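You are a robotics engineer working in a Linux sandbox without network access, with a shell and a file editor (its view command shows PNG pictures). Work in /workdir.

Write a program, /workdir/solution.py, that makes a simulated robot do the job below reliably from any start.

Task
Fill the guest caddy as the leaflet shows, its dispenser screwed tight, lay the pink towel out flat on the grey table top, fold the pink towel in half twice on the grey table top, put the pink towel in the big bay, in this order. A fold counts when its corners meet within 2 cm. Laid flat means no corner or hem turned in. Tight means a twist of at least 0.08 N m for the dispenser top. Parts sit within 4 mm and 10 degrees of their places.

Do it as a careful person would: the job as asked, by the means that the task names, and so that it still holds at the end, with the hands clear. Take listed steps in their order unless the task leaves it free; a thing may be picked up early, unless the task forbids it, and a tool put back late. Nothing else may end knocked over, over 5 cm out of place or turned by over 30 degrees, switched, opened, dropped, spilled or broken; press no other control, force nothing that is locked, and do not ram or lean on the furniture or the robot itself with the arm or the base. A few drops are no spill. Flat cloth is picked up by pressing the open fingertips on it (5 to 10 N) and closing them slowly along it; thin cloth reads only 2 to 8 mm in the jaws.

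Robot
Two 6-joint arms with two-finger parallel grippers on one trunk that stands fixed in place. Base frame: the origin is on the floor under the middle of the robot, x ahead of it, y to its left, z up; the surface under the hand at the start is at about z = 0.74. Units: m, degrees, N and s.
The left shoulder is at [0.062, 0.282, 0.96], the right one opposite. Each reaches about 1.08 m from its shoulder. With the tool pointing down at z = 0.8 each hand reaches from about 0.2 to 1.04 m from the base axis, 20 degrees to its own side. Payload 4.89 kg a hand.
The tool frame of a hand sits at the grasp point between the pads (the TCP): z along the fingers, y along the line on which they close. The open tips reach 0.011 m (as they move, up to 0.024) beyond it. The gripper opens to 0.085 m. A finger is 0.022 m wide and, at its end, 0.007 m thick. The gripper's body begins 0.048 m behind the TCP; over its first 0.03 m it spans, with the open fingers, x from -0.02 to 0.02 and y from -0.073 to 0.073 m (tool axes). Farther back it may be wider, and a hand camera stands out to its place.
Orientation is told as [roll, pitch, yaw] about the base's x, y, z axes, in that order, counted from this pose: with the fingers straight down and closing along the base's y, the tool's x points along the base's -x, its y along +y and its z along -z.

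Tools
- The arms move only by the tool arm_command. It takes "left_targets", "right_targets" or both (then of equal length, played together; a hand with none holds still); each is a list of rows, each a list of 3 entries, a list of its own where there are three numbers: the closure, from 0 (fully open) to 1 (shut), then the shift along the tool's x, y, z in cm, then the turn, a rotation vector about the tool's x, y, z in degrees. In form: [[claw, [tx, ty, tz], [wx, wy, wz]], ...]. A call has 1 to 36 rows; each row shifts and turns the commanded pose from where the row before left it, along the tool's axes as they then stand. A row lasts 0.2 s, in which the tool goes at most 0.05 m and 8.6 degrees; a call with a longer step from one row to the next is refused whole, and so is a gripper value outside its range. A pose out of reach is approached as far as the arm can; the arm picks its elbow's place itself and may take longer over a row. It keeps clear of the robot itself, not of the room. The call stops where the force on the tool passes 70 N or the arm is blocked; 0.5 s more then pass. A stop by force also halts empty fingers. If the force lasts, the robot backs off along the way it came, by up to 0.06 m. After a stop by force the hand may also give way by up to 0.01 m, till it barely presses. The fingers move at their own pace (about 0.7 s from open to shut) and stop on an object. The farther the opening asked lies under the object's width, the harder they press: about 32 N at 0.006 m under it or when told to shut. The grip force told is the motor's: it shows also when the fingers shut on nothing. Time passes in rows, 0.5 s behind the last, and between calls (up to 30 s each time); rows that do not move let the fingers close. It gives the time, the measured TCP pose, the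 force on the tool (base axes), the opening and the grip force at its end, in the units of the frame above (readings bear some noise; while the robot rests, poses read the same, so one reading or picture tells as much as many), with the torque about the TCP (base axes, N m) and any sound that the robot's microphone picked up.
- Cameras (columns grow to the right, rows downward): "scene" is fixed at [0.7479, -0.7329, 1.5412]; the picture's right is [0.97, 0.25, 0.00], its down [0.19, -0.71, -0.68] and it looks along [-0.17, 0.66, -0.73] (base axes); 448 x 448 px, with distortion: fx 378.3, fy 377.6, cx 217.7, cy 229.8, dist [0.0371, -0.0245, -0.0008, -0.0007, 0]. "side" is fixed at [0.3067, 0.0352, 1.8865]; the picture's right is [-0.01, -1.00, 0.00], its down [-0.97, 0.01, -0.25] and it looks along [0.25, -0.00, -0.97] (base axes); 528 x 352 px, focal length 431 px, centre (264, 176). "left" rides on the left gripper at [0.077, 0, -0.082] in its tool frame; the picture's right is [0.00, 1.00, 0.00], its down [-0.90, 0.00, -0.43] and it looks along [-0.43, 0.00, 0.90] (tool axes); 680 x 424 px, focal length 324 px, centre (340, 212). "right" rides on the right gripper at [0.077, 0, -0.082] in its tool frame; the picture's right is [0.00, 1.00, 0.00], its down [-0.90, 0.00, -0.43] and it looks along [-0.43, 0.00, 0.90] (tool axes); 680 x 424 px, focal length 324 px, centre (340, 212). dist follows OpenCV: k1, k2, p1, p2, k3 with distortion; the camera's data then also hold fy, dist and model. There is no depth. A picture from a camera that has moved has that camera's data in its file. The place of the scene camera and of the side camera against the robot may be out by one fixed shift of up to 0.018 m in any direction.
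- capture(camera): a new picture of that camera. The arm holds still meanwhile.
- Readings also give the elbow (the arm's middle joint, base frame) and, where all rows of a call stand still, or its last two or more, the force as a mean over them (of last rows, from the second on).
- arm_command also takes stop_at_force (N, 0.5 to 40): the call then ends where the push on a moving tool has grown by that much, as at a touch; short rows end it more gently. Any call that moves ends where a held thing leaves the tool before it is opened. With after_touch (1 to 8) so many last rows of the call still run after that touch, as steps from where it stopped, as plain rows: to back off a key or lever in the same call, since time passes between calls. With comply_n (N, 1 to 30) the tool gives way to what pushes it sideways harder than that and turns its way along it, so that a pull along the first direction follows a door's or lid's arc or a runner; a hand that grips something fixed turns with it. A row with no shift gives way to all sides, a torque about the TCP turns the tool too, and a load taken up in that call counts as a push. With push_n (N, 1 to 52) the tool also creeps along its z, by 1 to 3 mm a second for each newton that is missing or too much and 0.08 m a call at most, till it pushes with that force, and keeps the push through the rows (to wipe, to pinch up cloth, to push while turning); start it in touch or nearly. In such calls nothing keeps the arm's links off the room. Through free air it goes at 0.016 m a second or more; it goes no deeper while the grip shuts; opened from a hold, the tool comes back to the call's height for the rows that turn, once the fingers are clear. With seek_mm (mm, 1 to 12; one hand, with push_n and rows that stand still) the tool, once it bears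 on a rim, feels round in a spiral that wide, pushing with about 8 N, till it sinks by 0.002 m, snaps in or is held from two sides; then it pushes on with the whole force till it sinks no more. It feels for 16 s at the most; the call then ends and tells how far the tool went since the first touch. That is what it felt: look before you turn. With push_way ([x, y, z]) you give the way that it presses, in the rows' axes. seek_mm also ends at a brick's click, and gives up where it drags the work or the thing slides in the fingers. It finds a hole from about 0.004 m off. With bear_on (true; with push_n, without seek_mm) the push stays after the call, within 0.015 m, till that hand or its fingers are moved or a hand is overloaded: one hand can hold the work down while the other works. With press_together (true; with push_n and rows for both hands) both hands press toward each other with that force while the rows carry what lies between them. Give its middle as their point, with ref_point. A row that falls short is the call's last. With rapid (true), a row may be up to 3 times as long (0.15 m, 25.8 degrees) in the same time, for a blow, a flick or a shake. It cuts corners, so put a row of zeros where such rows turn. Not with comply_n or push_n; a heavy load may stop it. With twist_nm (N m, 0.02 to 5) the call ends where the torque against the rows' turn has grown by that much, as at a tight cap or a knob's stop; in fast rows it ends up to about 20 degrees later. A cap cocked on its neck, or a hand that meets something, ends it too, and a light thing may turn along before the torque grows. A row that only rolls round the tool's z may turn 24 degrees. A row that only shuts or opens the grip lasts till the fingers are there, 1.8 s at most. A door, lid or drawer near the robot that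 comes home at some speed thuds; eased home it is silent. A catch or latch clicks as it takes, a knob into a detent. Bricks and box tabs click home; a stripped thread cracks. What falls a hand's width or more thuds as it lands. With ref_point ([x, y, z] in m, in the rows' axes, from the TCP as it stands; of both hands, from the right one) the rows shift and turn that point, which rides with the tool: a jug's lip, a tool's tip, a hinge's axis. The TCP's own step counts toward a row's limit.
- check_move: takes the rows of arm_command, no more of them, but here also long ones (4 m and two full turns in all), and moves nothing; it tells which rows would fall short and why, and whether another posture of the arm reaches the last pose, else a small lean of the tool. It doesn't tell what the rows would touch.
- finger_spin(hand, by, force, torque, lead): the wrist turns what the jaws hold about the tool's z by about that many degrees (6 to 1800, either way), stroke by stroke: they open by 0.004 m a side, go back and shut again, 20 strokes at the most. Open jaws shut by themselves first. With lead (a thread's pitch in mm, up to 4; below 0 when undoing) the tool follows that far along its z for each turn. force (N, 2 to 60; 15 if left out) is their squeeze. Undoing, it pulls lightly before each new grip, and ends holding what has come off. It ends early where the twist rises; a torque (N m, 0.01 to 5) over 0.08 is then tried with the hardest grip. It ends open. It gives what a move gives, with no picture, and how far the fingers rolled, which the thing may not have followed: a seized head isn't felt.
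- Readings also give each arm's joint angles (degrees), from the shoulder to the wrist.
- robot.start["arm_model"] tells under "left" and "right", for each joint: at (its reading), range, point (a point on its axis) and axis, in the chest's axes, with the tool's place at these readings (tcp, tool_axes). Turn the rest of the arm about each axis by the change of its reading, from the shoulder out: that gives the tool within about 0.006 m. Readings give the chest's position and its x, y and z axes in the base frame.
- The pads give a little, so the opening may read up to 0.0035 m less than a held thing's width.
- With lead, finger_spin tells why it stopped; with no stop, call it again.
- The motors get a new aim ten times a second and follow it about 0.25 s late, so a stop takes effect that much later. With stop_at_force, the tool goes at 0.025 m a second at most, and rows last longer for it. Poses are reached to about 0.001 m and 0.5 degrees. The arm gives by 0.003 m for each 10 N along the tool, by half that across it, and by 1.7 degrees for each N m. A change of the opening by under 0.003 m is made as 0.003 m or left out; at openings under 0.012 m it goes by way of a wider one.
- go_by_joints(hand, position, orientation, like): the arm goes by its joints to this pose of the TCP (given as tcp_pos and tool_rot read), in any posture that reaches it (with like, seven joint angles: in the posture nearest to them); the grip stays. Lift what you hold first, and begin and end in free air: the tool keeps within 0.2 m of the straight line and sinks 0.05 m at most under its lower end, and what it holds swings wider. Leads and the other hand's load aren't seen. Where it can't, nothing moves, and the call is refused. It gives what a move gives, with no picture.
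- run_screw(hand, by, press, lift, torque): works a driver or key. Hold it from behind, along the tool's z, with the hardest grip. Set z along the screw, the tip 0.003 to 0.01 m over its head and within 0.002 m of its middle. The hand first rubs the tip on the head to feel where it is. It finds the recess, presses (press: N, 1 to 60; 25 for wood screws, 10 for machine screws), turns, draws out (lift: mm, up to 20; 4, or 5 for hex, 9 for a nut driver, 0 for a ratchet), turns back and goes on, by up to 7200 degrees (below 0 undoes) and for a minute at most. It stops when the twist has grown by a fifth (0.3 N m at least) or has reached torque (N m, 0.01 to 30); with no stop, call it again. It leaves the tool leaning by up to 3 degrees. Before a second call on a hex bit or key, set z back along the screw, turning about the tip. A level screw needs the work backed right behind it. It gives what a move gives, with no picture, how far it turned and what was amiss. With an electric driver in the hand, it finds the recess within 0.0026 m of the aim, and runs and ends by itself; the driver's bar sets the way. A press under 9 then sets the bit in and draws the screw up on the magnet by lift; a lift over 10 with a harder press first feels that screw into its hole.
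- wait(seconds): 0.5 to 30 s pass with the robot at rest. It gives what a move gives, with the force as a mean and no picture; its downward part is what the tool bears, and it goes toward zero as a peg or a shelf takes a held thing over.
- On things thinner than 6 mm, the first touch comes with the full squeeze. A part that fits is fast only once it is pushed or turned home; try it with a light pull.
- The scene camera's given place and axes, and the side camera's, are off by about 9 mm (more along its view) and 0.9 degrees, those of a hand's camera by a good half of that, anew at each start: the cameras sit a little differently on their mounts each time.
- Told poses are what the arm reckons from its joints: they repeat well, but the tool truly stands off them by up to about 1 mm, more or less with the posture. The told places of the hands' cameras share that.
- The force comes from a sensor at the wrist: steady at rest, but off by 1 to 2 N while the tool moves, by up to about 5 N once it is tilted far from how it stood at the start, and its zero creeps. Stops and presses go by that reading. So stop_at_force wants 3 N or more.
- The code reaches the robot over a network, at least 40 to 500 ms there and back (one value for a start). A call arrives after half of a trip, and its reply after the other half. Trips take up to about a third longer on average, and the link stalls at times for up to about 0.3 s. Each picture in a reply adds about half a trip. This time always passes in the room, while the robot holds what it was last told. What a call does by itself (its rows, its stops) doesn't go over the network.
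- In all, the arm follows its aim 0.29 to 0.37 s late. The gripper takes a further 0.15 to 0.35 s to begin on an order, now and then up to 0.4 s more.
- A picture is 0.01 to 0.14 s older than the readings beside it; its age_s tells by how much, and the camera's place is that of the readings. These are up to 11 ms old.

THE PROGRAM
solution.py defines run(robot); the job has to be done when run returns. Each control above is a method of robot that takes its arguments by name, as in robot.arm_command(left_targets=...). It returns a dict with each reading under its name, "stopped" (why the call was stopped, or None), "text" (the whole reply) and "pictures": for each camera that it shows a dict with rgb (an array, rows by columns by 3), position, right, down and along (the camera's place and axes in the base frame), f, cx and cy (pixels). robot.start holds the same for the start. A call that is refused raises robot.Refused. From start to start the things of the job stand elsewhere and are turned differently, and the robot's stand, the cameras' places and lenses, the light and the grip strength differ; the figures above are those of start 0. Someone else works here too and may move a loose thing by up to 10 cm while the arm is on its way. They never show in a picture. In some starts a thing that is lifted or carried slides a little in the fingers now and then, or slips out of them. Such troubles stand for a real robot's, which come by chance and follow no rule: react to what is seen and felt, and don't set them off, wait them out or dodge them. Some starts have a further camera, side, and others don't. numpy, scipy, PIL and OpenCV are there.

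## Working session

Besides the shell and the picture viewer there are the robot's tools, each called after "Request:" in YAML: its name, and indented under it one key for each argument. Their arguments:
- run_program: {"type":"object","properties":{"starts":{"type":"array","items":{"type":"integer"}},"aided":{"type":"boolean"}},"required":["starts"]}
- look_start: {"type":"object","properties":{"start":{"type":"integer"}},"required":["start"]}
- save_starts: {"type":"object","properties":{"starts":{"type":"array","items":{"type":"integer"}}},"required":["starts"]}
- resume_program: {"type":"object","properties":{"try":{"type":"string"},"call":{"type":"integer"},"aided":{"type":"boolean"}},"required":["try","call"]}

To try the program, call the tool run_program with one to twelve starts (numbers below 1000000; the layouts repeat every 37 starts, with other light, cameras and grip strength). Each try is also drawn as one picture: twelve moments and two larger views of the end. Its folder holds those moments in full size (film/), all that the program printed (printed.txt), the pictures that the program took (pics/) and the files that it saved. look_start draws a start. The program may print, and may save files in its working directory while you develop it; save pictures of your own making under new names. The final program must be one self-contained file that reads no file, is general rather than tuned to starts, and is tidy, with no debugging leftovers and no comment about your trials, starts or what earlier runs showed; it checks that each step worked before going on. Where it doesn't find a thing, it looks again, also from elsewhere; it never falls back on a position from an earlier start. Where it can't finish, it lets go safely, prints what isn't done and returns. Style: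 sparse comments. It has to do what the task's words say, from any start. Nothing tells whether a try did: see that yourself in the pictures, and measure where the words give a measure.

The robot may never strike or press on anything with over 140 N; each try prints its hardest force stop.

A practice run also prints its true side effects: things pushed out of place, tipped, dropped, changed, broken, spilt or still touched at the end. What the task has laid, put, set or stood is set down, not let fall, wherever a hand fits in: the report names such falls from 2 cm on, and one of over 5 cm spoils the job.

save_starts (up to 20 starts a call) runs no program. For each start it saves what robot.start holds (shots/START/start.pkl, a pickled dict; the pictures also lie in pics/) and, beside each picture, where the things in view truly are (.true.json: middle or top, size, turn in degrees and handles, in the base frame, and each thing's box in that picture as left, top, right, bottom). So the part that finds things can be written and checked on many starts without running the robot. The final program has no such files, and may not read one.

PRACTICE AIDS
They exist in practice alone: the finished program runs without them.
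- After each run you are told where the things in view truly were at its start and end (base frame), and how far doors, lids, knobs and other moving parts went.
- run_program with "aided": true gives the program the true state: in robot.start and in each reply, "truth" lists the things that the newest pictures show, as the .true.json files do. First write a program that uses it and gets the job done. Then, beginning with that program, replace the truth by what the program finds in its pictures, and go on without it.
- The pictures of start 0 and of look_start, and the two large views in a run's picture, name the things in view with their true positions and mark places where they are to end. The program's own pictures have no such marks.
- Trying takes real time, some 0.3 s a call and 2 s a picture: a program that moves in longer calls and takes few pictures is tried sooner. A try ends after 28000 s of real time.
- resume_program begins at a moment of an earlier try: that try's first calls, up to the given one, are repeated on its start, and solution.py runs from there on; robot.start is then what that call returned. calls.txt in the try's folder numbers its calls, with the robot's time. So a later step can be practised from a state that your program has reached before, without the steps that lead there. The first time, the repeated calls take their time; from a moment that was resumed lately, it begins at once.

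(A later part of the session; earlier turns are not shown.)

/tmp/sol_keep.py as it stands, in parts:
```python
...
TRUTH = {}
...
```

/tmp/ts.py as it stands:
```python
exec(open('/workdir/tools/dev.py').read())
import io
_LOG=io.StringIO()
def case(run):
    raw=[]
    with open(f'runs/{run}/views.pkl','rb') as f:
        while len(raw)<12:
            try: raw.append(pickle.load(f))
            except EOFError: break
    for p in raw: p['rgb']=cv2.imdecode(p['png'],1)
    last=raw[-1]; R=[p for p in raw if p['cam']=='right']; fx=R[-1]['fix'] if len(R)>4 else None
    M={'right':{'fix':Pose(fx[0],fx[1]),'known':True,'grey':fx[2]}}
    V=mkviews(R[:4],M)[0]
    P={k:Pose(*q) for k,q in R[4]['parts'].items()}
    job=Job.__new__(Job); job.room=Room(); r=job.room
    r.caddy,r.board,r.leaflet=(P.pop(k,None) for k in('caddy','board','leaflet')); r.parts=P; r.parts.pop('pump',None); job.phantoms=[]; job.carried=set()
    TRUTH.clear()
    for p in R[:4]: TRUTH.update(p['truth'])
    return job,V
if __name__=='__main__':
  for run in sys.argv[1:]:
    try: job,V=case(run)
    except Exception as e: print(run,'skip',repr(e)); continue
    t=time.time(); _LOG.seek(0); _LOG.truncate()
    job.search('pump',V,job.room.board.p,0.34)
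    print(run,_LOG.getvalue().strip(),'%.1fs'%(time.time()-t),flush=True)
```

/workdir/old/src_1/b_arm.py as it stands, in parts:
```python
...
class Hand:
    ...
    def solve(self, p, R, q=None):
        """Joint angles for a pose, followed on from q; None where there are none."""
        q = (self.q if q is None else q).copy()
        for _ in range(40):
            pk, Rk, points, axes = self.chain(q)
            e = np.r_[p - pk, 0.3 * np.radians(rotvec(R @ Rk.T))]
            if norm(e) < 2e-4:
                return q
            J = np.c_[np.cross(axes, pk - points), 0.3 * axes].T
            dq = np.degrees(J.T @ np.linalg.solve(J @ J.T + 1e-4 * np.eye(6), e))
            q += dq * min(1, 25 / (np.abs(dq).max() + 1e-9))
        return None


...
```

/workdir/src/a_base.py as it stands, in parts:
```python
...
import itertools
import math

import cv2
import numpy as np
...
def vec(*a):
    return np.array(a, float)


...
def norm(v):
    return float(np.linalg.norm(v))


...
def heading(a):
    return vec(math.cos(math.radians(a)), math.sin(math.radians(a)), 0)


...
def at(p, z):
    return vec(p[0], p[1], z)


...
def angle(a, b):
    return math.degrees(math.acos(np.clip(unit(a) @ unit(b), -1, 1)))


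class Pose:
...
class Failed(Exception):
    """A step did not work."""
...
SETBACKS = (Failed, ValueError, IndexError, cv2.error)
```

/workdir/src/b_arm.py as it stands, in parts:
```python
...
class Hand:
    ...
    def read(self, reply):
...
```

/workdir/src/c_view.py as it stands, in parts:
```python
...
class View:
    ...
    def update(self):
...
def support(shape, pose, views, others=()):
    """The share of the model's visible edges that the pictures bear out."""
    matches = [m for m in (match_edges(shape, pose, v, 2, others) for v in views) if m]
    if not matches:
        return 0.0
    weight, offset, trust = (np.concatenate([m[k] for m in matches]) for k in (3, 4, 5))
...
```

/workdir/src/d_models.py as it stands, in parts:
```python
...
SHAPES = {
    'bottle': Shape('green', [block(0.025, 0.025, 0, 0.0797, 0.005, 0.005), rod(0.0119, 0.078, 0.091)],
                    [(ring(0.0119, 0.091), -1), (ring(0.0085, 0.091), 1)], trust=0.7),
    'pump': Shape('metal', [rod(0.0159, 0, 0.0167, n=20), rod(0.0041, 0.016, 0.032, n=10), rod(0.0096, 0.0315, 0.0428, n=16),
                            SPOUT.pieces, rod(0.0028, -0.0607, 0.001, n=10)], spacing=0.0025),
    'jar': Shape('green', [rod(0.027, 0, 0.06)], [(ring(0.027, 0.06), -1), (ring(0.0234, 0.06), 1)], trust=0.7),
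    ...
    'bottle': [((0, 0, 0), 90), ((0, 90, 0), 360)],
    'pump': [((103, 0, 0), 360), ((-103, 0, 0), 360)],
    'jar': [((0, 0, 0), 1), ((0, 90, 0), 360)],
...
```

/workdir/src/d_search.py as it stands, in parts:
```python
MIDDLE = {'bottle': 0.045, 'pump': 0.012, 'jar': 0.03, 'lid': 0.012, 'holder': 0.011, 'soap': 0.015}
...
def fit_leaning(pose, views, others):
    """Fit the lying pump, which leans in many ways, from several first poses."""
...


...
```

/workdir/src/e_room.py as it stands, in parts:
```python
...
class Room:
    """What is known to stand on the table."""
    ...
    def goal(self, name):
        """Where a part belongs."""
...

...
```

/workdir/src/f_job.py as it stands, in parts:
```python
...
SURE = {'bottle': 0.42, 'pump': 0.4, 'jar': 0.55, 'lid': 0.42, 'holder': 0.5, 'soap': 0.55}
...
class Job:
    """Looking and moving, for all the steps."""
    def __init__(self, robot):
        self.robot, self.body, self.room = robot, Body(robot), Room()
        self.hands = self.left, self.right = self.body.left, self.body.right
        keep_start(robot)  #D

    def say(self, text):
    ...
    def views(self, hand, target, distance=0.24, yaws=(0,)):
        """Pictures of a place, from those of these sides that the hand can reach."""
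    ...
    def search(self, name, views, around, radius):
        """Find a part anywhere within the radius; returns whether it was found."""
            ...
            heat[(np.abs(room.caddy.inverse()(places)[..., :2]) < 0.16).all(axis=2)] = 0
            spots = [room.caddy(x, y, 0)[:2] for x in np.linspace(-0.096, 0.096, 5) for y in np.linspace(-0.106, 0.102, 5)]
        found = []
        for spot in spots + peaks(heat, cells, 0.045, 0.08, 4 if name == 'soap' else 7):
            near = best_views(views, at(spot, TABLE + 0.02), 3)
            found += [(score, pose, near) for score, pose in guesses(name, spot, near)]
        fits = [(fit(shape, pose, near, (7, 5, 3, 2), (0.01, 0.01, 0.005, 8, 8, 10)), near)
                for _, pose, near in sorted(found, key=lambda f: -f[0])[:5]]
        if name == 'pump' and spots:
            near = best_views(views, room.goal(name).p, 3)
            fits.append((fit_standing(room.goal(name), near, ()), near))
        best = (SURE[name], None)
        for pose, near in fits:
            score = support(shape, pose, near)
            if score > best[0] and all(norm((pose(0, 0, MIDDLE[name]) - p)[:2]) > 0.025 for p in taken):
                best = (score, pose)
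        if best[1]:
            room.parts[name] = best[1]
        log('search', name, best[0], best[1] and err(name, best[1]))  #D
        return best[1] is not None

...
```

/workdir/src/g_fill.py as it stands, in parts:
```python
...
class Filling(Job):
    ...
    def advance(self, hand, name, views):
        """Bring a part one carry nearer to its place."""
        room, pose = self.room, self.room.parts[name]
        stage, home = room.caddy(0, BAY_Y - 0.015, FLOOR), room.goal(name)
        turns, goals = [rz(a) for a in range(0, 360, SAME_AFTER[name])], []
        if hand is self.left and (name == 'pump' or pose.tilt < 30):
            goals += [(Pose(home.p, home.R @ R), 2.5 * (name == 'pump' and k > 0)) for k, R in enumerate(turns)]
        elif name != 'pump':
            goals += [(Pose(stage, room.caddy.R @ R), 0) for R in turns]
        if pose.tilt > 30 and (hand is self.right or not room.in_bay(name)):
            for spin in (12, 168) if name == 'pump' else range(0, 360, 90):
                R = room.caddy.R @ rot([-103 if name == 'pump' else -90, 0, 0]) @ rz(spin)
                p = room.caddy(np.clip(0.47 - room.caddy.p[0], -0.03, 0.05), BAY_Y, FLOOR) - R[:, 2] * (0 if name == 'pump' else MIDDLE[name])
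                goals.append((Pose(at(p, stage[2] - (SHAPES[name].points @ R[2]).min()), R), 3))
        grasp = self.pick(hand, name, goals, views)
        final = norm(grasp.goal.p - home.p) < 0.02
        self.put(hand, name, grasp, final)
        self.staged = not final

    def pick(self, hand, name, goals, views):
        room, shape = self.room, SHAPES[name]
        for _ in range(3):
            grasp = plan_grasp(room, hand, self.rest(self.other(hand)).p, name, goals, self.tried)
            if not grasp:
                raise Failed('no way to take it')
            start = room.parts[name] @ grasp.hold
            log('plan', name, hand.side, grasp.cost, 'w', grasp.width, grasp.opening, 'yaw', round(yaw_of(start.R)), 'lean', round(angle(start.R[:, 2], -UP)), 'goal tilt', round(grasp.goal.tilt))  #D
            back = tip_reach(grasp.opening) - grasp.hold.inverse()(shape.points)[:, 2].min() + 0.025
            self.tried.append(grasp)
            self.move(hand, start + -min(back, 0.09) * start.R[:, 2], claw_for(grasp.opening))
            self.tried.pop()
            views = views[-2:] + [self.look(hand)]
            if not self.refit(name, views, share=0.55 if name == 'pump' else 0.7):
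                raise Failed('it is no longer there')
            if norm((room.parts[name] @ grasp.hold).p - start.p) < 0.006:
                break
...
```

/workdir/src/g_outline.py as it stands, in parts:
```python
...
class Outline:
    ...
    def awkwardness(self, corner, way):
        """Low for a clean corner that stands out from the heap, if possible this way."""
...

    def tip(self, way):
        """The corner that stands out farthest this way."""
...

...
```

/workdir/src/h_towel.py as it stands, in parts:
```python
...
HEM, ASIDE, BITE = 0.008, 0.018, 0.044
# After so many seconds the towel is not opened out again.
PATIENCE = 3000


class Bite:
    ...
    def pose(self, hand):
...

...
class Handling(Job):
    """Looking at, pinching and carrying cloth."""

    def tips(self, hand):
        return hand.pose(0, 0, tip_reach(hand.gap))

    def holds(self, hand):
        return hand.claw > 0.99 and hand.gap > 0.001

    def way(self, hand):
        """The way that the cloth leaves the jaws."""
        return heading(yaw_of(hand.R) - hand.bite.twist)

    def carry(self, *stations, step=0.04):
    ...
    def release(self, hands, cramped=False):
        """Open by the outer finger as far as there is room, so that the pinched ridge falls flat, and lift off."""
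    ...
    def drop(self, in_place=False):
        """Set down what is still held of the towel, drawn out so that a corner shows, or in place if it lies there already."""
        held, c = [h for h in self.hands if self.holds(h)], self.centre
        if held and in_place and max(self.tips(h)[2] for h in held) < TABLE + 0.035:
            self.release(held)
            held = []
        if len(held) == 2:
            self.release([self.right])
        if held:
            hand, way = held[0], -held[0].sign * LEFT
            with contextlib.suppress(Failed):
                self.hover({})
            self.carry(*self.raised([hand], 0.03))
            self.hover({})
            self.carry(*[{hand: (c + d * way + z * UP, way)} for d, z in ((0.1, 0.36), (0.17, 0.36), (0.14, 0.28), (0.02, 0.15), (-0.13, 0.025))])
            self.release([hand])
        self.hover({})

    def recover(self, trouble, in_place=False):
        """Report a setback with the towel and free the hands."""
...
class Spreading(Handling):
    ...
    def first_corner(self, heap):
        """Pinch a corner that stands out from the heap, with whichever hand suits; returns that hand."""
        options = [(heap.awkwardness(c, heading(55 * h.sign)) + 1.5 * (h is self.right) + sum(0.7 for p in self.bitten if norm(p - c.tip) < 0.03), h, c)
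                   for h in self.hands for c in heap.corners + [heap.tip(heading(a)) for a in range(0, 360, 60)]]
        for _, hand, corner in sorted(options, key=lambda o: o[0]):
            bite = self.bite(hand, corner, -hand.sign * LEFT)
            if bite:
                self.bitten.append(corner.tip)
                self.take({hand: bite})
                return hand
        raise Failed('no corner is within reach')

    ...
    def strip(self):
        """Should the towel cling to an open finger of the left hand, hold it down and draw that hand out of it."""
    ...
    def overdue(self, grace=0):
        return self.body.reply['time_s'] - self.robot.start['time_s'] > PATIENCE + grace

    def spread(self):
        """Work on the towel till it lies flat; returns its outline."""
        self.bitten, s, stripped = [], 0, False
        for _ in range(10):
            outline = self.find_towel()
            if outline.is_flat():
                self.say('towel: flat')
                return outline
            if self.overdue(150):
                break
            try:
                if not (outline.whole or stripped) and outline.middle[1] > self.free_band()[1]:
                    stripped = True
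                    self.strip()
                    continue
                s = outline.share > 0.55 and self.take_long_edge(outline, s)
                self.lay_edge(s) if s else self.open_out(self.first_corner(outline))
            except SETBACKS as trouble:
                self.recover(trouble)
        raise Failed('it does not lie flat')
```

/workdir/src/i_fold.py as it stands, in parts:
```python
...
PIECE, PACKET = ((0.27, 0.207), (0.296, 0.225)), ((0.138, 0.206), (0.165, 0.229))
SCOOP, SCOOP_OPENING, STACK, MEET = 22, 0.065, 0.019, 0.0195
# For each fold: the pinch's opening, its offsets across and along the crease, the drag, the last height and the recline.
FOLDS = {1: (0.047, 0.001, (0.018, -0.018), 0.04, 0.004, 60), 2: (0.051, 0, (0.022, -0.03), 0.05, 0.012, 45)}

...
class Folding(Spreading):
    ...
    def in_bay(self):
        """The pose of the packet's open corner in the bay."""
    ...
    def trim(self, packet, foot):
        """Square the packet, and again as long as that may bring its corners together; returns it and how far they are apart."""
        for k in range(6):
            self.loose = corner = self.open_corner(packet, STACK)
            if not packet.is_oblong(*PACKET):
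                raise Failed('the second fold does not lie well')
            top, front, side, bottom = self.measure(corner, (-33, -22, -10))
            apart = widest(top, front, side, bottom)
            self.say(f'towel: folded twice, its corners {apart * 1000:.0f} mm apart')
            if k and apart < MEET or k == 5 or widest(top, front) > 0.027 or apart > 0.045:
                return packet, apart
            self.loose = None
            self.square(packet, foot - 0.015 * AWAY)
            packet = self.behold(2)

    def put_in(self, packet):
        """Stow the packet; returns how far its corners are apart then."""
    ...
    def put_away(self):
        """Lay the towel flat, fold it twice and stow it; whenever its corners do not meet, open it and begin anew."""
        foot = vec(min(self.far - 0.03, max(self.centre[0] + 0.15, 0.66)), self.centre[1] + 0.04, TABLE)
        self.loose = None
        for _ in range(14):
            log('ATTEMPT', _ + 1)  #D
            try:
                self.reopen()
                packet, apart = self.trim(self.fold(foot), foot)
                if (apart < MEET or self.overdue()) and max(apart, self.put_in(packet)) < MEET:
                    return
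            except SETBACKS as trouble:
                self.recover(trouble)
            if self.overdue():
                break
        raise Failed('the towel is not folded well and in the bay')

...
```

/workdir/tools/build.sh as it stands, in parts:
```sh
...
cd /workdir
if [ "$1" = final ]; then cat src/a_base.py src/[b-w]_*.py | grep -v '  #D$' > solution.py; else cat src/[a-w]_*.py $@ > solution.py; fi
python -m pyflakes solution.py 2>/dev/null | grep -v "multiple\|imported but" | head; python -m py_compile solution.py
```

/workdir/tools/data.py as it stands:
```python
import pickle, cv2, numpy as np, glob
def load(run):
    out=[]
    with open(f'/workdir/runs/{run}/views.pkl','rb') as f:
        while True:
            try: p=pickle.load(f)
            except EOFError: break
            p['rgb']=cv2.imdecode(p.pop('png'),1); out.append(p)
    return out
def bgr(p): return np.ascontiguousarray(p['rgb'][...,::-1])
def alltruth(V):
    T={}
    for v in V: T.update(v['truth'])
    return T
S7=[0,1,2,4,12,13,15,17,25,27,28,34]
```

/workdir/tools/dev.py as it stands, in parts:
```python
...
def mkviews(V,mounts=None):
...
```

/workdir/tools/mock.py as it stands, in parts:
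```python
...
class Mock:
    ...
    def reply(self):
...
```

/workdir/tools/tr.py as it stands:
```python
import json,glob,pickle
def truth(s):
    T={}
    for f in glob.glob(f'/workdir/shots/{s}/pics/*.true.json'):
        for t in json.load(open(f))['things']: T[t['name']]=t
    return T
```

```bash
cd /workdir; cp -r src old/src_20b; python - <<'E'
import re
def sub(f,a,b):
    s=open('src/'+f).read(); assert s.count(a)==1,(f,a,s.count(a)); open('src/'+f,'w').write(s.replace(a,b))
sub('a_base.py','import math\n','import math\nimport time\n')
sub('d_models.py',"'pump': [((103, 0, 0), 360), ((-103, 0, 0), 360)],","'pump': [((tilt, 0, 0), 360) for tilt in (103, -103, 121, -121)],")
sub('f_job.py',"        self.hands = self.left, self.right = self.body.left, self.body.right\n","        self.hands = self.left, self.right = self.body.left, self.body.right\n        self.begun = time.monotonic()\n")
sub('f_job.py',"""[:5]]
        if name == 'pump' and spots:
""","""[:9 if name == 'pump' else 5]]
        if name == 'pump':
            fits += [(fit_leaning(pose, near, ()), near) for pose, near in sorted(fits, key=lambda f: -support(shape, *f))[:2]]
        if name == 'pump' and spots:
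""")
sub('f_job.py',"""            score = support(shape, pose, near)
            if score > best[0]""","""            # The caddy's many edges may pass for a lying pump.
            doubtful = name == 'pump' and pose.tilt > 45 and norm((pose.p - room.caddy.p)[:2]) < 0.19
            score = support(shape, pose, near) * (0.77 if doubtful else 1)
            if score > best[0]""")
sub('g_fill.py',"""        if pose.tilt > 30 and (hand is self.right or not room.in_bay(name)):
""","""        if pose.tilt > 30:
""")
sub('g_fill.py',"""                goals.append((Pose(at(p, stage[2] - (SHAPES[name].points @ R[2]).min()), R), 3))
""","""                lying = Pose(at(p, stage[2] - (SHAPES[name].points @ R[2]).min()), R)
                if hand is self.right or not room.in_bay(name):
                    goals.append((lying, 3))
                elif angle(R[:, 2], pose.R[:, 2]) > 20 or norm(lying.p - pose.p) > 0.025:
                    goals.append((lying, 10))
""")
sub('g_fill.py',"""            if not grasp:
                raise Failed('no way to take it')
""","""            if not grasp:
                if norm(room.parts[name].p - room.goal(name).p) > 0.03:
                    del room.parts[name]
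                raise Failed('no way to take it')
""")
sub('h_towel.py',"""# After so many seconds the towel is not opened out again.
PATIENCE = 3000
""","""# After so many seconds any fold is stowed, and after the grace the work ends.
PATIENCE, GRACE = 5200, 800
""")
sub('h_towel.py',"""    \"\"\"Looking at, pinching and carrying cloth.\"\"\"

""","""    \"\"\"Looking at, pinching and carrying cloth.\"\"\"

    dropped = ()

""")
sub('h_towel.py',"""(-0.13, 0.025))])
            self.release([hand])
""","""(-0.13, 0.025))])
            self.dropped = [self.tips(hand)]
            self.release([hand])
""")
sub('h_towel.py',"""        options = [(heap.awkwardness(c, heading(55 * h.sign)) + 1.5 * (h is self.right) + sum(0.7 for p in self.bitten if norm(p - c.tip) < 0.03), h, c)
                   for h in self.hands for c in heap.corners + [heap.tip(heading(a)) for a in range(0, 360, 60)]]
""","""        shunned, self.dropped = [(p, 0.03, 0.7) for p in self.bitten] + [(p, 0.08, 4) for p in self.dropped], ()
        options = [(heap.awkwardness(c, heading(55 * h.sign)) + 1.5 * (h is self.right) + sum(cost for p, r, cost in shunned if norm(p - c.tip) < r), h, c)
                   for h in self.hands for c in heap.corners + [heap.tip(heading(a)) for a in range(0, 360, 60)]]
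""")
sub('h_towel.py',"""        return self.body.reply['time_s'] - self.robot.start['time_s'] > PATIENCE + grace
""","""        \"\"\"Whether patience has run out, by the robot's clock or by a quarter of the computer's.\"\"\"
        return max(self.body.reply['time_s'] - self.robot.start['time_s'], (time.monotonic() - self.begun) / 4) > PATIENCE + grace
""")
sub('h_towel.py',"self.overdue(150)","self.overdue(GRACE)")
sub('i_fold.py',"SCOOP, SCOOP_OPENING, STACK, MEET = 22, 0.065, 0.019, 0.0195\n","SCOOP, SCOOP_OPENING, STACK = 22, 0.065, 0.019\n# Corners that all show are staggered a little; if they seem closer than that, one may be hidden.\nSTAGGER, MEET = 0.0102, 0.0195\n")
sub('i_fold.py',"2: (0.051, 0, (0.022","2: (0.051, -0.001, (0.022")
sub('i_fold.py',"if k and apart < MEET or k == 5","if k and STAGGER < apart < MEET or k == 5")
sub('i_fold.py',"""        for _ in range(14):
""","""        for _ in range(40):
""")
sub('i_fold.py',"""                if (apart < MEET or self.overdue()) and max(apart, self.put_in(packet)) < MEET:
                    return
            except SETBACKS as trouble:
                self.recover(trouble)
            if self.overdue():
                break
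""","""                if apart < MEET or self.overdue():
                    stowed = self.put_in(packet)
                    if max(apart, stowed) < MEET and (STAGGER < stowed < MEET - 0.002 or self.overdue(-PATIENCE / 2)):
                        return
                    if self.overdue():
                        break
            except SETBACKS as trouble:
                self.recover(trouble)
            if self.overdue(GRACE):
                break
""")
E
cat >> /tmp/ts.py <<'E'
    t=TRUTH.get('dispenser top')
    if t:
        job.room.parts['x']=None; del job.room.parts['x']; job.room.parts.pop('pump',None)
        MIDDLE['x']=0; SHAPES['x']=SHAPES['lid']
        for k,d in enumerate([(0,0)]+[(0.035*np.cos(a),0.035*np.sin(a)) for a in np.arange(6)*1.047]): job.room.parts['x%d'%k]=Pose(vec(*t['centre'])+(*d,0)); MIDDLE['x%d'%k]=0
        SURE['pump']=0.1; _LOG.seek(0); _LOG.truncate(); job.search('pump',V,job.room.board.p,0.34); SURE['pump']=0.4
        print('      phantom',_LOG.getvalue().strip(),flush=True)
E
timeout 200 python /tmp/ts.py 028_start16 027_start16 027_start53 027_start90 026_start53 026_start16 026_start90 037_start20 037_start30 034_start3 037_start13 > /tmp/a.out & timeout 200 python /tmp/ts.py 028_start12 034_start12 037_start12 028_start5 028_start9 034_start1 028_start17 037_start7 037_start24 037_start36 034_start2; wait; cat /tmp/a.out
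```

```text
028_start12 0 search pump 0.653 err [-0.7  0.4  1.3] tilt 123/122 2.8s
      phantom 0 search pump 0.284 err [122.6 169.6  -5.4] tilt 104/122
034_start12 0 search pump 0.645 err [-1.2  0.3  2.4] tilt 124/122 3.2s
      phantom 0 search pump 0.329 err [-193.4  112.7  -15.7] tilt 83/122
037_start12 0 search pump 0.618 err [-1.5  0.7  3. ] tilt 124/122 2.8s
      phantom 0 search pump 0.327 err [133.9 155.8  -7.7] tilt 114/122
028_start5 0 search pump 0.635 err [-0.9  1.1  2. ] tilt 83/84 2.8s
      phantom 0 search pump 0.306 err [268.4 141.8  12.3] tilt 105/84
028_start9 0 search pump 0.721 err [ 0.  -0.5  3.5] tilt 84/85 3.1s
      phantom 0 search pump 0.345 err [-95.8 390.5  11.4] tilt 91/85
034_start1 0 search pump 0.644 err [-1.   1.8  4.5] tilt 104/103 3.0s
      phantom 0 search pump 0.283 err [322.1 241.2   9.9] tilt 121/103
028_start17 0 search pump 0.626 err [-2.1 -0.9  5.1] tilt 83/84 2.9s
      phantom 0 search pump 0.300 err [114.1 252.   25.1] tilt 121/84
037_start7 0 search pump 0.562 err [-1.4  0.7  2.8] tilt 101/103 2.8s
      phantom 0 search pump 0.277 err [185.4 184.6  10.7] tilt 121/103
037_start24 0 search pump 0.743 err [ 1.3  1.2 -0.2] tilt 102/103 2.3s
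      phantom 0 search pump 0.366 err [168.1 317.   -1.9] tilt 105/103
037_start36 0 search pump 0.676 err [-0.4 -1.  -0.9] tilt 102/103 2.8s
      phantom 0 search pump 0.346 err [421.4 315.5  17.5] tilt 118/103
034_start2 0 search pump 0.652 err [-1.6 -1.8 -3.9] tilt 100/99 2.8s
      phantom 0 search pump 0.364 err [-315.4  194.8    3.4] tilt 118/99
028_start16 0 search pump 0.707 err [ 0.1 -1.9  2.3] tilt 123/122 3.1s
      phantom 0 search pump 0.340 err [-316.7  191.5    4.8] tilt 122/122
027_start16 0 search pump 0.700 err [-0.1 -2.   3.6] tilt 124/122 2.9s
      phantom 0 search pump 0.350 err [-316.1  193.     4.1] tilt 122/122
027_start53 0 search pump 0.670 err [ 0.6 -1.2  2.4] tilt 124/122 3.0s
      phantom 0 search pump 0.296 err [ 76.4 227.6   8.4] tilt 125/122
027_start90 0 search pump 0.744 err [-0.1 -0.3  1. ] tilt 124/122 3.0s
      phantom 0 search pump 0.310 err [ 74.7 230.1   3.9] tilt 125/122
026_start53 0 search pump 0.696 err [ 1.  -1.4  2.8] tilt 125/122 2.8s
      phantom 0 search pump 0.317 err [ -20.7 -459.    -9.4] tilt 94/122
026_start16 0 search pump 0.723 err [ 0.5 -2.1  2.9] tilt 124/122 2.8s
      phantom 0 search pump 0.324 err [ -89.5 -456.2   -7.7] tilt 100/122
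026_start90 0 search pump 0.628 err [-0.2  0.5  1.5] tilt 126/122 2.8s
      phantom 0 search pump 0.318 err [ -96.5 -442.3    3.1] tilt 121/122
037_start20 0 search pump 0.553 err [0.3 1.6 7.8] tilt 106/103 3.0s
      phantom 0 search pump 0.299 err [370.  187.9  -0.6] tilt 108/103
037_start30 0 search pump 0.529 err [ 1.9 -1.1  5.7] tilt 110/103 2.5s
      phantom 0 search pump 0.388 err [-167.3  228.4    5.1] tilt 119/103
034_start3 0 search pump 0.580 err [-0.4 -2.1  6.3] tilt 100/103 2.6s
      phantom 0 search pump 0.331 err [126.3  77.    4.1] tilt 105/103
037_start13 0 search pump 0.569 err [-2.  14.5  4. ] tilt 109/103 3.2s
      phantom 0 search pump 0.328 err [ 66.7 161.   -6.3] tilt 102/103
```

```bash
cd /workdir; cat > /tmp/tc.py <<'E'
exec(open('/workdir/tools/dev.py').read())
import io
_LOG=io.StringIO()
for run in sys.argv[1:]:
    raw=[]
    with open(f'runs/{run}/views.pkl','rb') as f:
        while len(raw)<30: raw.append(pickle.load(f))
    Ls=[p for p in raw if p['cam']=='left' and p['tag']>8 and p['tool'][2]>0.08 and 'bottle' in p['parts'] and abs(p['parts']['bottle'][0][1]-p['parts']['caddy'][0][1]-0.097)<0.01]
    for p in Ls[:2]:
        p['rgb']=cv2.imdecode(p['png'],1); fx=p['fix']
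        V=mkviews([p],{'left':{'fix':Pose(fx[0],fx[1]),'known':True,'grey':fx[2]}})[0]
        P={k:Pose(*q) for k,q in p['parts'].items()}
        job=Job.__new__(Job); job.room=r=Room()
        r.caddy,r.board,r.leaflet=(P.pop(k,None) for k in('caddy','board','leaflet')); r.parts=P; was=P.pop('pump')
        TRUTH.clear(); TRUTH.update(p['truth']); SURE['pump']=0.1
        t=time.time(); _LOG.seek(0); _LOG.truncate(); job.search('pump',V,r.caddy(0.05,-0.05,0),0.45)
        print(run,p['tag'],'in bay' if abs(was.p[1]-r.caddy.p[1])<.14 else 'ELSEWHERE',_LOG.getvalue().strip(),r.parts.get('pump') and (r.parts['pump'].p-r.caddy.p).round(3),'%.1fs'%(time.time()-t),flush=True)
E
timeout 100 python /tmp/tc.py 028_start16 037_start20 037_start30 034_start3 > /tmp/a.out & timeout 100 python /tmp/tc.py 034_start12 037_start7 037_start24 034_start2; wait; cat /tmp/a.out; sed -n 1,200p tools/mock.py | cut -c1-200
```

```text
034_start12 15 ELSEWHERE 0 search pump 0.444 err [-145.6  656.1  -12.8] tilt 87/122 [-0.028  0.047  0.021] 3.7s
034_start12 21 in bay 0 search pump 0.567 err [ 0.9  0.6 -1.7] tilt 102/103 [ 0.05  -0.04   0.024] 3.4s
037_start7 15 ELSEWHERE 0 search pump 0.376 err [-136.5  684.2   14.5] tilt 123/103 [-0.033  0.049  0.035] 3.6s
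037_start7 20 in bay 0 search pump 0.495 err [ 0.4  2.2 -1.5] tilt 104/103 [ 0.027 -0.043  0.024] 3.5s
037_start24 15 ELSEWHERE 0 search pump 0.345 err [-137.6  728.    -5.7] tilt 88/103 [-0.036  0.046  0.022] 3.2s
037_start24 23 in bay 0 search pump 0.449 err [ 2.8 -0.5 -3.7] tilt 101/103 [ 0.025 -0.043  0.022] 3.5s
034_start2 15 ELSEWHERE 0 search pump 0.341 err [-25.6 602.    0.7] tilt 102/99 [0.096 0.047 0.023] 3.8s
034_start2 23 in bay 0 search pump 0.500 err [ 1.1  0.5 -4.1] tilt 101/103 [-0.028 -0.042  0.022] 3.4s
028_start16 15 ELSEWHERE 0 search pump 0.433 err [-160.1  627.4  -11.3] tilt 89/122 [-0.045  0.048  0.023] 4.0s
028_start16 20 in bay 0 search pump 0.519 err [ 1.7 -1.2 -2. ] tilt 102/103 [-0.029 -0.045  0.024] 3.5s
037_start20 15 ELSEWHERE 0 search pump 0.378 err [199.9 612.1  -1.5] tilt 116/103 [0.095 0.045 0.022] 3.5s
037_start20 20 in bay 0 search pump 0.512 err [ 0.4 -0.9 -2.6] tilt 102/103 [-0.023 -0.043  0.023] 3.3s
037_start30 15 ELSEWHERE 0 search pump 0.430 err [ 50.3 584.   -1.3] tilt 85/103 [-0.027  0.047  0.021] 3.8s
037_start30 20 in bay 0 search pump 0.538 err [ 0.9  0.1 -4.5] tilt 96/103 [-0.029 -0.044  0.02 ] 3.3s
034_start3 15 ELSEWHERE 0 search pump 0.375 err [-78.  594.9   2.9] tilt 102/103 [0.096 0.046 0.023] 4.0s
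034_start3 20 in bay 0 search pump 0.492 err [-4.3  7.4 14. ] tilt 125/103 [ 0.02  -0.038  0.036] 3.9s
exec(open('/workdir/tools/dev.py').read())
from tr import truth
class Mock:
    class Refused(Exception): pass
    def __init__(self,s):
        self.start=pickle.load(open(f'shots/{s}/start.pkl','rb')); self.H={k:Hand(k,self.start) for k in('left','right')}; self.t=0; self.polys=[]; self.n=0
    def reply(self):
        r=dict(self.start); r.update(stopped=None,time_s=self.t,text='')
        for k,h in self.H.items():
            e=Rotation.from_matrix(h.R@DOWN).as_euler('xyz',degrees=True)
            r[k+'_tcp_pos']=h.p.tolist(); r[k+'_tool_rot']=e.tolist(); r[k+'_finger_gap']=max(0.008,0.0852*(1-h.claw))
        return r
    def arm_command(self,left_targets=None,right_targets=None,**o):
        self.n+=1; n=len(left_targets or right_targets); assert 1<=n<=36; self.t+=0.2*n+0.9; bad=set()
        for i in range(n):
            if 'after_touch' in o and i<n-1 and norm(self.H['left'].p-self.H['right'].p)>self.lengths[0]: continue
            for k,rows in(('left',left_targets),('right',right_targets)):
                if not rows: continue
                c,t,w=rows[i]; h=self.H[k]; assert norm(t)<=(15 if 'rapid' in o else 5) and norm(w)<=8.6 and 0<=c<=1
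                h.p=h.p+h.R@vec(*t)/100; h.R=h.R@rot(w); h.claw=c
                if not h.reaches(h.pose): bad.add((k,'reach',tuple(h.p.round(2).tolist()),round(yaw_of(h.R))))
                if h.pose(0,0,tip_reach(0.0852*(1-c)))[2]<TABLE+0.002: bad.add((k,'table'))
                cl=h.pose(gripper_cloud(max(0.008,0.0852*(1-c))))
                for nm,(sh,po) in zip(('walls','board','post','easel')+tuple(room.parts),room.solids()):
                    d=sh.distance(po.inverse()(cl))
                    if self.n>8 and d<0.003 and not(nm=='board' and d>-0.01): bad.add((k,nm,round(float(d),3)))
            for z in(0,-0.12,-0.24):
                d=norm(self.H['left'].pose(0,0,z)-self.H['right'].pose(0,0,z))
                if d<0.14: bad.add(('close',round(d,2)))
        if 'after_touch' in o: self.lengths.pop(0)
        if bad: print('  call',self.n,sorted(bad,key=str)[:3],len(bad))
        return self.reply()
    def poly(self):
        import traceback
        names=[f.name for f in traceback.extract_stack()]
        for n in names[::-1]:
            if n in self.polys:
                p=self.polys[n]; return p.pop(0) if len(p)>1 else p[0]
    def capture(self,camera):
        if camera=='scene': return {}
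        h=self.H[camera]; im=np.full((424,680,3),150,np.uint8); cam=h.pose@CAMERA
        q=(np.array([at(p,CLOTH) for p in self.poly()])-cam.p)@cam.R; uv=q[:,:2]/q[:,2:]*323.7+[339.5,211.5]
        cv2.fillPoly(im,[(uv*8).astype(np.int32)],(235,150,130),cv2.LINE_AA,3)
        return {'pictures':{camera:dict(rgb=im,f=323.7,cx=340,cy=212)}}
def keep(*a): pass
def keep_start(*a): pass
Job.track_caddy=lambda *a: True
import io,contextlib,traceback
def log(*a):
    if a[0] in('pair','APART','FAILED','release','ATTEMPT','dodge'): print('   ',*[_f(x) for x in a])
for s,f in eval(sys.argv[1]):
    r=Mock(s); J=Whole(r); T=truth(s); room=J.room; k=f
    MEET=1; PATIENCE=600
    room.caddy=Pose(at(T['guest caddy']['centre'],.74)); t=T['guest set board']; room.board=Pose(at(t['centre'],.74),rz(wrap(t['yaw']+90,180)))
    t=T['caddy leaflet']; room.leaflet=Pose(at(t['centre'],.74),rz(t['yaw']+90))@Pose([-.0965,0,0])
    for h in(J.left,J.right): h.mount['known']=True; h.table_y=room.caddy.p[1]-0.28
    J.ease_caddy(); J.make_room(); room.parts.update({n:room.goal(n) for n in WELL_X}); room.parts.update({n:room.goal(n)@Pose([0,0,0],rz(180)) for n in SEATS}); print('start',s,J.centre.round(3),roun
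    flat=P((0.135,0.206),(-0.135,0.206),(-0.135,-0.206),(0.135,-0.206)); g=c[0]+0.135-min(J.far-0.05,c[0]+0.115); strip=P((0.135-g,0.206),(-g,0.2),(-g,-0.2),(0.135-g,-0.206))
    r.polys=dict(spread=[P((0.1,0.1),(0.1,-0.02),(-0.05,-0.1),(-0.1,0),(0,0.1)),P((0.135,0.206),(-0.05,0.2),(-0.135,0.1),(-0.135,-0.206),(0.135,-0.206)) if f%2 else P((-0.135,0.206),(0.05,0.2),(0.135,
      trail=[P((0,-0.06),(0.08,0.02),(0.05,0.4),(-0.05,0.4),(-0.08,0.02))],
      take_flap=[[(st-0.07,c[1]-0.08),(st-0.25,c[1]-0.23),(st-0.25,c[1]+0.23),(st-0.07,c[1]+0.08),(st-0.13,c[1])]],
      halve=[[p+(0,0.03) for p in P((0.135,0.105),(-0.135,0.105),(-0.135,-0.105),(0.135,-0.105))],[p+(min(J.far-0.025,max(c[0]+0.11,0.57))-0.11-c[0],0.03) for p in P((0.073,0.108),(-0.073,0.108),(-0.0
    fx=min(J.far-0.03,max(c[0]+0.15,0.66))-0.11-c[0]
    r.polys['behold']=[[p+(0,0.04) for p in P((0.141,0.108),(-0.141,0.108),(-0.141,-0.108),(0.141,-0.108))],[p+(fx,0.04) for p in P((0.076,0.108),(-0.076,0.108),(-0.076,-0.108),(0.076,-0.108))]]
    r.polys['behold']*=1; r.polys['views']=r.polys['trim']=r.polys['behold'][1:]; r.polys['put_in']=[room.caddy(frame(0.11,0.075,y=BAY_Y))]
    Outline.right_flap_on_top=lambda s,m: f%3==0
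    r.lengths=[0.46,0.35,0.35,0.35,0.35]
    if len(sys.argv)>2: r.polys['spread']=[flat]
    if os.environ.get('ASM'):
        J.turned=0; J.sight=lambda n:None; print(J.screw()); print(J.seat(J.left,'pump',J.left.pose+(0,0,-0.06))); print(J.seat(J.left,'lid',J.left.pose+(0,0,-0.02))); continue
    if os.environ.get('STRIP'): J.strip(); J.hover({}); print(r.t); continue
    try: J.put_away()
    except Failed as e: print('  FAILED',e,[f.name for f in traceback.extract_tb(e.__traceback__)])
    print('  time',r.t,'calls',r.n,len(r.polys))
```

```bash
cd /workdir; ls old src tools; grep -n "doubtful" -n src/*.py; cat src/f_job.py
```

```text
old:
final_1.py
src_1
src_10
src_11
src_12
src_13
src_14
src_15
src_16
src_17
src_18
src_19
src_2
src_20
src_20b
src_3
src_4
src_5
src_6
src_7
src_8
src_9

src:
a_base.py
a_dbg.py
b_arm.py
c_view.py
d_models.py
d_search.py
e_room.py
f_job.py
g_fill.py
g_outline.py
h_towel.py
i_fold.py
j_run.py
x_all.py
x_f1.py
x_fold.py
x_k.py
x_probe.py
x_res.py
x_state.py
x_towel.py

tools:
build.sh
data.py
dev.py
k.sh
mock.py
mont.py
pinches.py
pv.py
revive.py
startsmap.py
t10.py
t11.py
t12.py
t13.py
t3.py
t4.py
t5.py
t6.py
t7.py
t8.py
t9.py
t_caddy.py
t_chk.py
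t_chk2.py
t_corner.py
t_corner2.py
t_dims.py
t_find.py
t_miss.py
t_outline.py
t_p.py
t_parts.py
t_pk.py
t_pk2.py
t_plan.py
t_pump.py
tc.py
tf.py
tl.sh
tp.py
tq.py
tq2.py
tq3.py
tq4.py
tq5.py
tq6.py
tr.py
tv.py
src/f_job.py:141:            doubtful = name == 'pump' and pose.tilt > 45 and norm((pose.p - room.caddy.p)[:2]) < 0.19
src/f_job.py:142:            score = support(shape, pose, near) * (0.77 if doubtful else 1)


ORDER = ('bottle', 'pump', 'jar', 'lid', 'holder', 'soap')
SURE = {'bottle': 0.42, 'pump': 0.4, 'jar': 0.55, 'lid': 0.42, 'holder': 0.5, 'soap': 0.55}
FLAT = (1e-5, 1e-3, 1e-3)


def aimed(target, R, distance):
    """The tool pose with these axes whose camera looks at the target."""
    return Pose(target - R @ CAMERA(0, 0, distance), R)


class Job:
    """Looking and moving, for all the steps."""

    def __init__(self, robot):
        self.robot, self.body, self.room = robot, Body(robot), Room()
        self.hands = self.left, self.right = self.body.left, self.body.right
        self.begun = time.monotonic()
        keep_start(robot)  #D

    def say(self, text):
        print(f'{self.body.reply["time_s"]:5.0f} s  {text}')

    def look(self, hand):
        reply = self.robot.capture(camera=hand.side)
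        keep(self, hand, reply)  #D
        return View(reply['pictures'][hand.side], hand.mount, hand.pose, hand.gap)

    def other(self, hand):
        return self.left if hand is self.right else self.right

    def rest(self, hand):
        """Where a hand waits while the other one works."""
        y = self.room.caddy.p[1] + (0.22 if hand is self.left else -0.72)
        return Pose([max(self.room.caddy.p[0] - 0.03, 0.45), y, 1.02], tool())

    def route(self, hand, goal, claw=None):
        """Way points up, across and down to a pose, as low as is safe."""
        cloud, skip = gripper_cloud(max(hand.gap, 0.0852 * (1 - (hand.claw if claw is None else claw)))), None
        if hand.held:
            skip, grip = hand.held
            cloud = np.vstack([cloud, grip(SHAPES[skip].points[::2])])
        steps = hand.sweep(hand.pose, goal, np.linspace(0, 1, 13))
        far = norm((goal.p - hand.p)[:2]) > 0.12
        for level in np.arange(min(hand.p[2], goal.p[2]), 1.2, 0.015):
            way = [Pose(at(q.p, max(q.p[2], level)), q.R) for q in steps]
            if all(self.room.clearance(q(cloud), skip) > 0.014 and (not far or q(cloud)[:, 2].min() > TABLE + 0.07) for q in way[1:-1]):
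                break
        return [(q.p, q.R, claw) for q in (way[0], way[4], way[8], way[12], goal)]

    def move(self, hand, goal, claw=None):
        """Take a hand to a pose while the other one makes way, or after it has."""
        other = self.other(hand)
        goals = {other: (self.rest(other), 0.0)} if norm(other.p - self.rest(other).p) > 0.02 else {}
        goals[hand] = (goal, claw)
        try:
            stop = self.body.play({h: self.route(h, *g) for h, g in goals.items()})
        except Failed:
            stop = FELL_SHORT
        if stop == FELL_SHORT:
            stop = [self.body.play({h: self.route(h, *g)}) for h, g in goals.items()][-1]
        if stop:
            raise Failed(f'the arm stopped on its way ({stop})')

    def views(self, hand, target, distance=0.24, yaws=(0,)):
        """Pictures of a place, from those of these sides that the hand can reach."""
        views = []
        for yaw in yaws:
            for pitch, more in ((10, 0), (22, 0), (-8, 0), (25, 0.08), (38, 0.08), (-22, 0.05)):
                pose = aimed(target, tool(yaw, pitch), distance + more)
                if hand.reaches(pose) and self.room.clearance(pose(gripper_cloud(0.085))) > 0.02:
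                    self.move(hand, pose, None if hand.held else 0.0)
                    views.append(self.look(hand))
                    break
        return views

    def survey(self):
        """Find the caddy, the board and the leaflet, and fit each camera's mount on the first two."""
        room, hands = self.room, (self.left, self.right)
        views = {h: [] for h in hands}
        for x in (0.5, 0.62, 0.42):
            self.body.play({h: [(at(h.p, 1.1),), (vec(x, y, 1.14), tool(0, 18), 0.0)] for h, y in zip(hands, (0.25, -0.35))})
            for h in hands:
                views[h].append(self.look(h))
            room.caddy = find_slab(views[self.left], CADDY, (0.15, -0.1), (0.9, 0.6))
            room.board = find_slab(views[self.right], BOARD, (0.15, -0.8), (0.9, -0.05))
            if room.caddy and room.board:
                break
        else:
            raise Failed('the caddy or the board is not to be seen')
        for yaw, ahead in ((65, 0.03), (0, 0.12), (-65, 0.03)):
            R = tool(yaw, 14)
            self.body.play({h: [(q.p, q.R)] for h, q in ((self.left, aimed(room.caddy(ahead, 0, 0) + heading(yaw) * 0.02, R, 0.42)),
                                                         (self.right, aimed(room.board(ahead, 0, 0), R, 0.42)))})
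            for h in hands:
                views[h].append(self.look(h))
        room.caddy, room.board = (fit(shape, pose, views[h], (20, 12, 6, 4, 3, 2, 2), (0.01, 0.01) + FLAT + (3,), mount=h.mount)
                                  for h, shape, pose in zip(hands, (CADDY, BOARD), (room.caddy, room.board)))
        middle = (room.caddy.p + room.board.p)[:2] / 2
        for h in hands:
            h.mount['known'], h.table_y = True, middle[1] + 0.035
            for v in views[h]:
                v.update()
        room.leaflet = find_leaflet([views[h][k] for h in hands for k in (0, -2)], middle + (0.15, -0.1), middle + (0.35, 0.17))
        room.map_cloth(views[self.right] + views[self.left][:1])
        log('survey', room.caddy.p, room.caddy.yaw, support(CADDY, room.caddy, views[self.left]), room.board.p, support(BOARD, room.board, views[self.right]), room.leaflet and room.leaflet.p, [(h.mount['fix'].p * 1000).round(1).tolist() for h in hands])  #D
        return views[self.right]

    def search(self, name, views, around, radius):
        """Find a part anywhere within the radius; returns whether it was found."""
        room, shape = self.room, SHAPES[name]
        cells = lattice(around[:2] - radius, around[:2] + radius, 0.004)
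        heat = cv2.GaussianBlur(colour_map(views, shape.colour, cells, TABLE + (0.05 if name == 'jar' else 0.025)), (0, 0), 2.5 if name == 'pump' else 4)
        places = np.dstack([cells, np.zeros_like(heat)])
        heat[places[..., 0] < min(room.caddy.p[0], room.board.p[0]) - 0.21] = 0
        if room.leaflet:
            behind = room.leaflet.inverse()(places)
            heat[(behind[..., 0] > -0.01) & (np.abs(behind[..., 1]) < 0.22)] = 0
        taken = [p(0, 0, MIDDLE[n]) for n, p in room.parts.items() if n != name and SEATS.get(name, [''])[0] != n]
        for p in taken:
            heat[np.linalg.norm(cells - p[:2], axis=2) < 0.028] = 0
        spots = []
        if name in ('lid', 'pump') and norm((around - room.caddy.p)[:2]) < 0.25:
            heat[(np.abs(room.caddy.inverse()(places)[..., :2]) < 0.16).all(axis=2)] = 0
            spots = [room.caddy(x, y, 0)[:2] for x in np.linspace(-0.096, 0.096, 5) for y in np.linspace(-0.106, 0.102, 5)]
        found = []
        for spot in spots + peaks(heat, cells, 0.045, 0.08, 4 if name == 'soap' else 7):
            near = best_views(views, at(spot, TABLE + 0.02), 3)
            found += [(score, pose, near) for score, pose in guesses(name, spot, near)]
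        fits = [(fit(shape, pose, near, (7, 5, 3, 2), (0.01, 0.01, 0.005, 8, 8, 10)), near)
                for _, pose, near in sorted(found, key=lambda f: -f[0])[:9 if name == 'pump' else 5]]
        if name == 'pump':
            fits += [(fit_leaning(pose, near, ()), near) for pose, near in sorted(fits, key=lambda f: -support(shape, *f))[:2]]
        if name == 'pump' and spots:
            near = best_views(views, room.goal(name).p, 3)
            fits.append((fit_standing(room.goal(name), near, ()), near))
        best = (SURE[name], None)
        for pose, near in fits:
            # The caddy's many edges may pass for a lying pump.
            doubtful = name == 'pump' and pose.tilt > 45 and norm((pose.p - room.caddy.p)[:2]) < 0.19
            score = support(shape, pose, near) * (0.77 if doubtful else 1)
            if score > best[0] and all(norm((pose(0, 0, MIDDLE[name]) - p)[:2]) > 0.025 for p in taken):
                best = (score, pose)
        if best[1]:
            room.parts[name] = best[1]
        log('search', name, best[0], best[1] and err(name, best[1]))  #D
        return best[1] is not None

    def refit(self, name, views, loose=(0.005, 0.005, 0.003, 4, 4, 6), share=0.7):
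        """Check a part's known pose against new pictures; returns whether the last one bears it out."""
        room, shape, old = self.room, SHAPES[name], self.room.parts[name]
        others = room.near(name, old(0, 0, MIDDLE[name]))
        if name == 'pump':
            pose = (fit_leaning if old.tilt > 60 else fit_standing)(old, views, others)
        else:
            pose = fit(shape, old, views, (8, 5, 3, 2), loose, others)
        if room.in_bay(name):
            resting = fit_resting(name, pose, views, TABLE + FLOOR, others)
            pose = resting if support(shape, resting, views, others) + 0.08 > support(shape, pose, views, others) else pose
        score = support(shape, pose, views[-1:], others)
        log('refit', name, len(views), score, err(name, pose))  #D
        if score < share * SURE[name]:
            return False
        room.parts[name] = pose
        return True

    def find_caddy(self, hand):
        """Look for the caddy anew; what is in it has gone along with it."""
        room, old = self.room, self.room.caddy
        views = self.views(hand, old(0, -0.05 * (hand is self.right), 0), 0.42, (0, 50))
        rough = find_slab(views, CADDY, old.p[:2] - 0.36, old.p[:2] + 0.36) if views else None
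        if not rough:
            raise Failed('the caddy is not to be seen')
        room.caddy = fit(CADDY, rough, views, (20, 12, 6, 4, 3, 2), (0.01, 0.01) + FLAT + (3,))
        log('find caddy', (room.caddy.p - old.p) * 1000, room.caddy.yaw, support(CADDY, room.caddy, views), err('caddy', room.caddy))  #D
        for name, pose in room.parts.items():
            if (np.abs(old.inverse()(pose.p)[:2]) < 0.14).all() and not (hand.held and hand.held[0] == name):
                room.parts[name] = room.caddy @ old.inverse() @ pose

    def track_caddy(self, hand, view):
        """Follow small shifts of the caddy; returns False if it had to be looked for."""
        room = self.room
        others = [(SHAPES[n], p) for n, p in room.parts.items() if norm(p.p - room.caddy.p) < 0.25]
        loose = (0.003, 0.003) + FLAT + (1,) if hand is self.left else (0.004, 0.004, 0.003, 0.7, 0.7, 1)
        pose = fit(CADDY, room.caddy, [view], (8, 6, 4, 2), loose, others)
        edges, score = match_edges(CADDY, pose, view, 2, others), support(CADDY, pose, [view], others)
        log('caddy', (pose.p - room.caddy.p)[:2] * 1000, pose.yaw, score, edges and len(edges[0]), err('caddy', pose))  #D
        if edges and len(edges[0]) > 30 and score < 0.38:
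            self.find_caddy(hand)
            return False
        if hand is self.left and score > 0.38:
            room.caddy = pose
        return True
```

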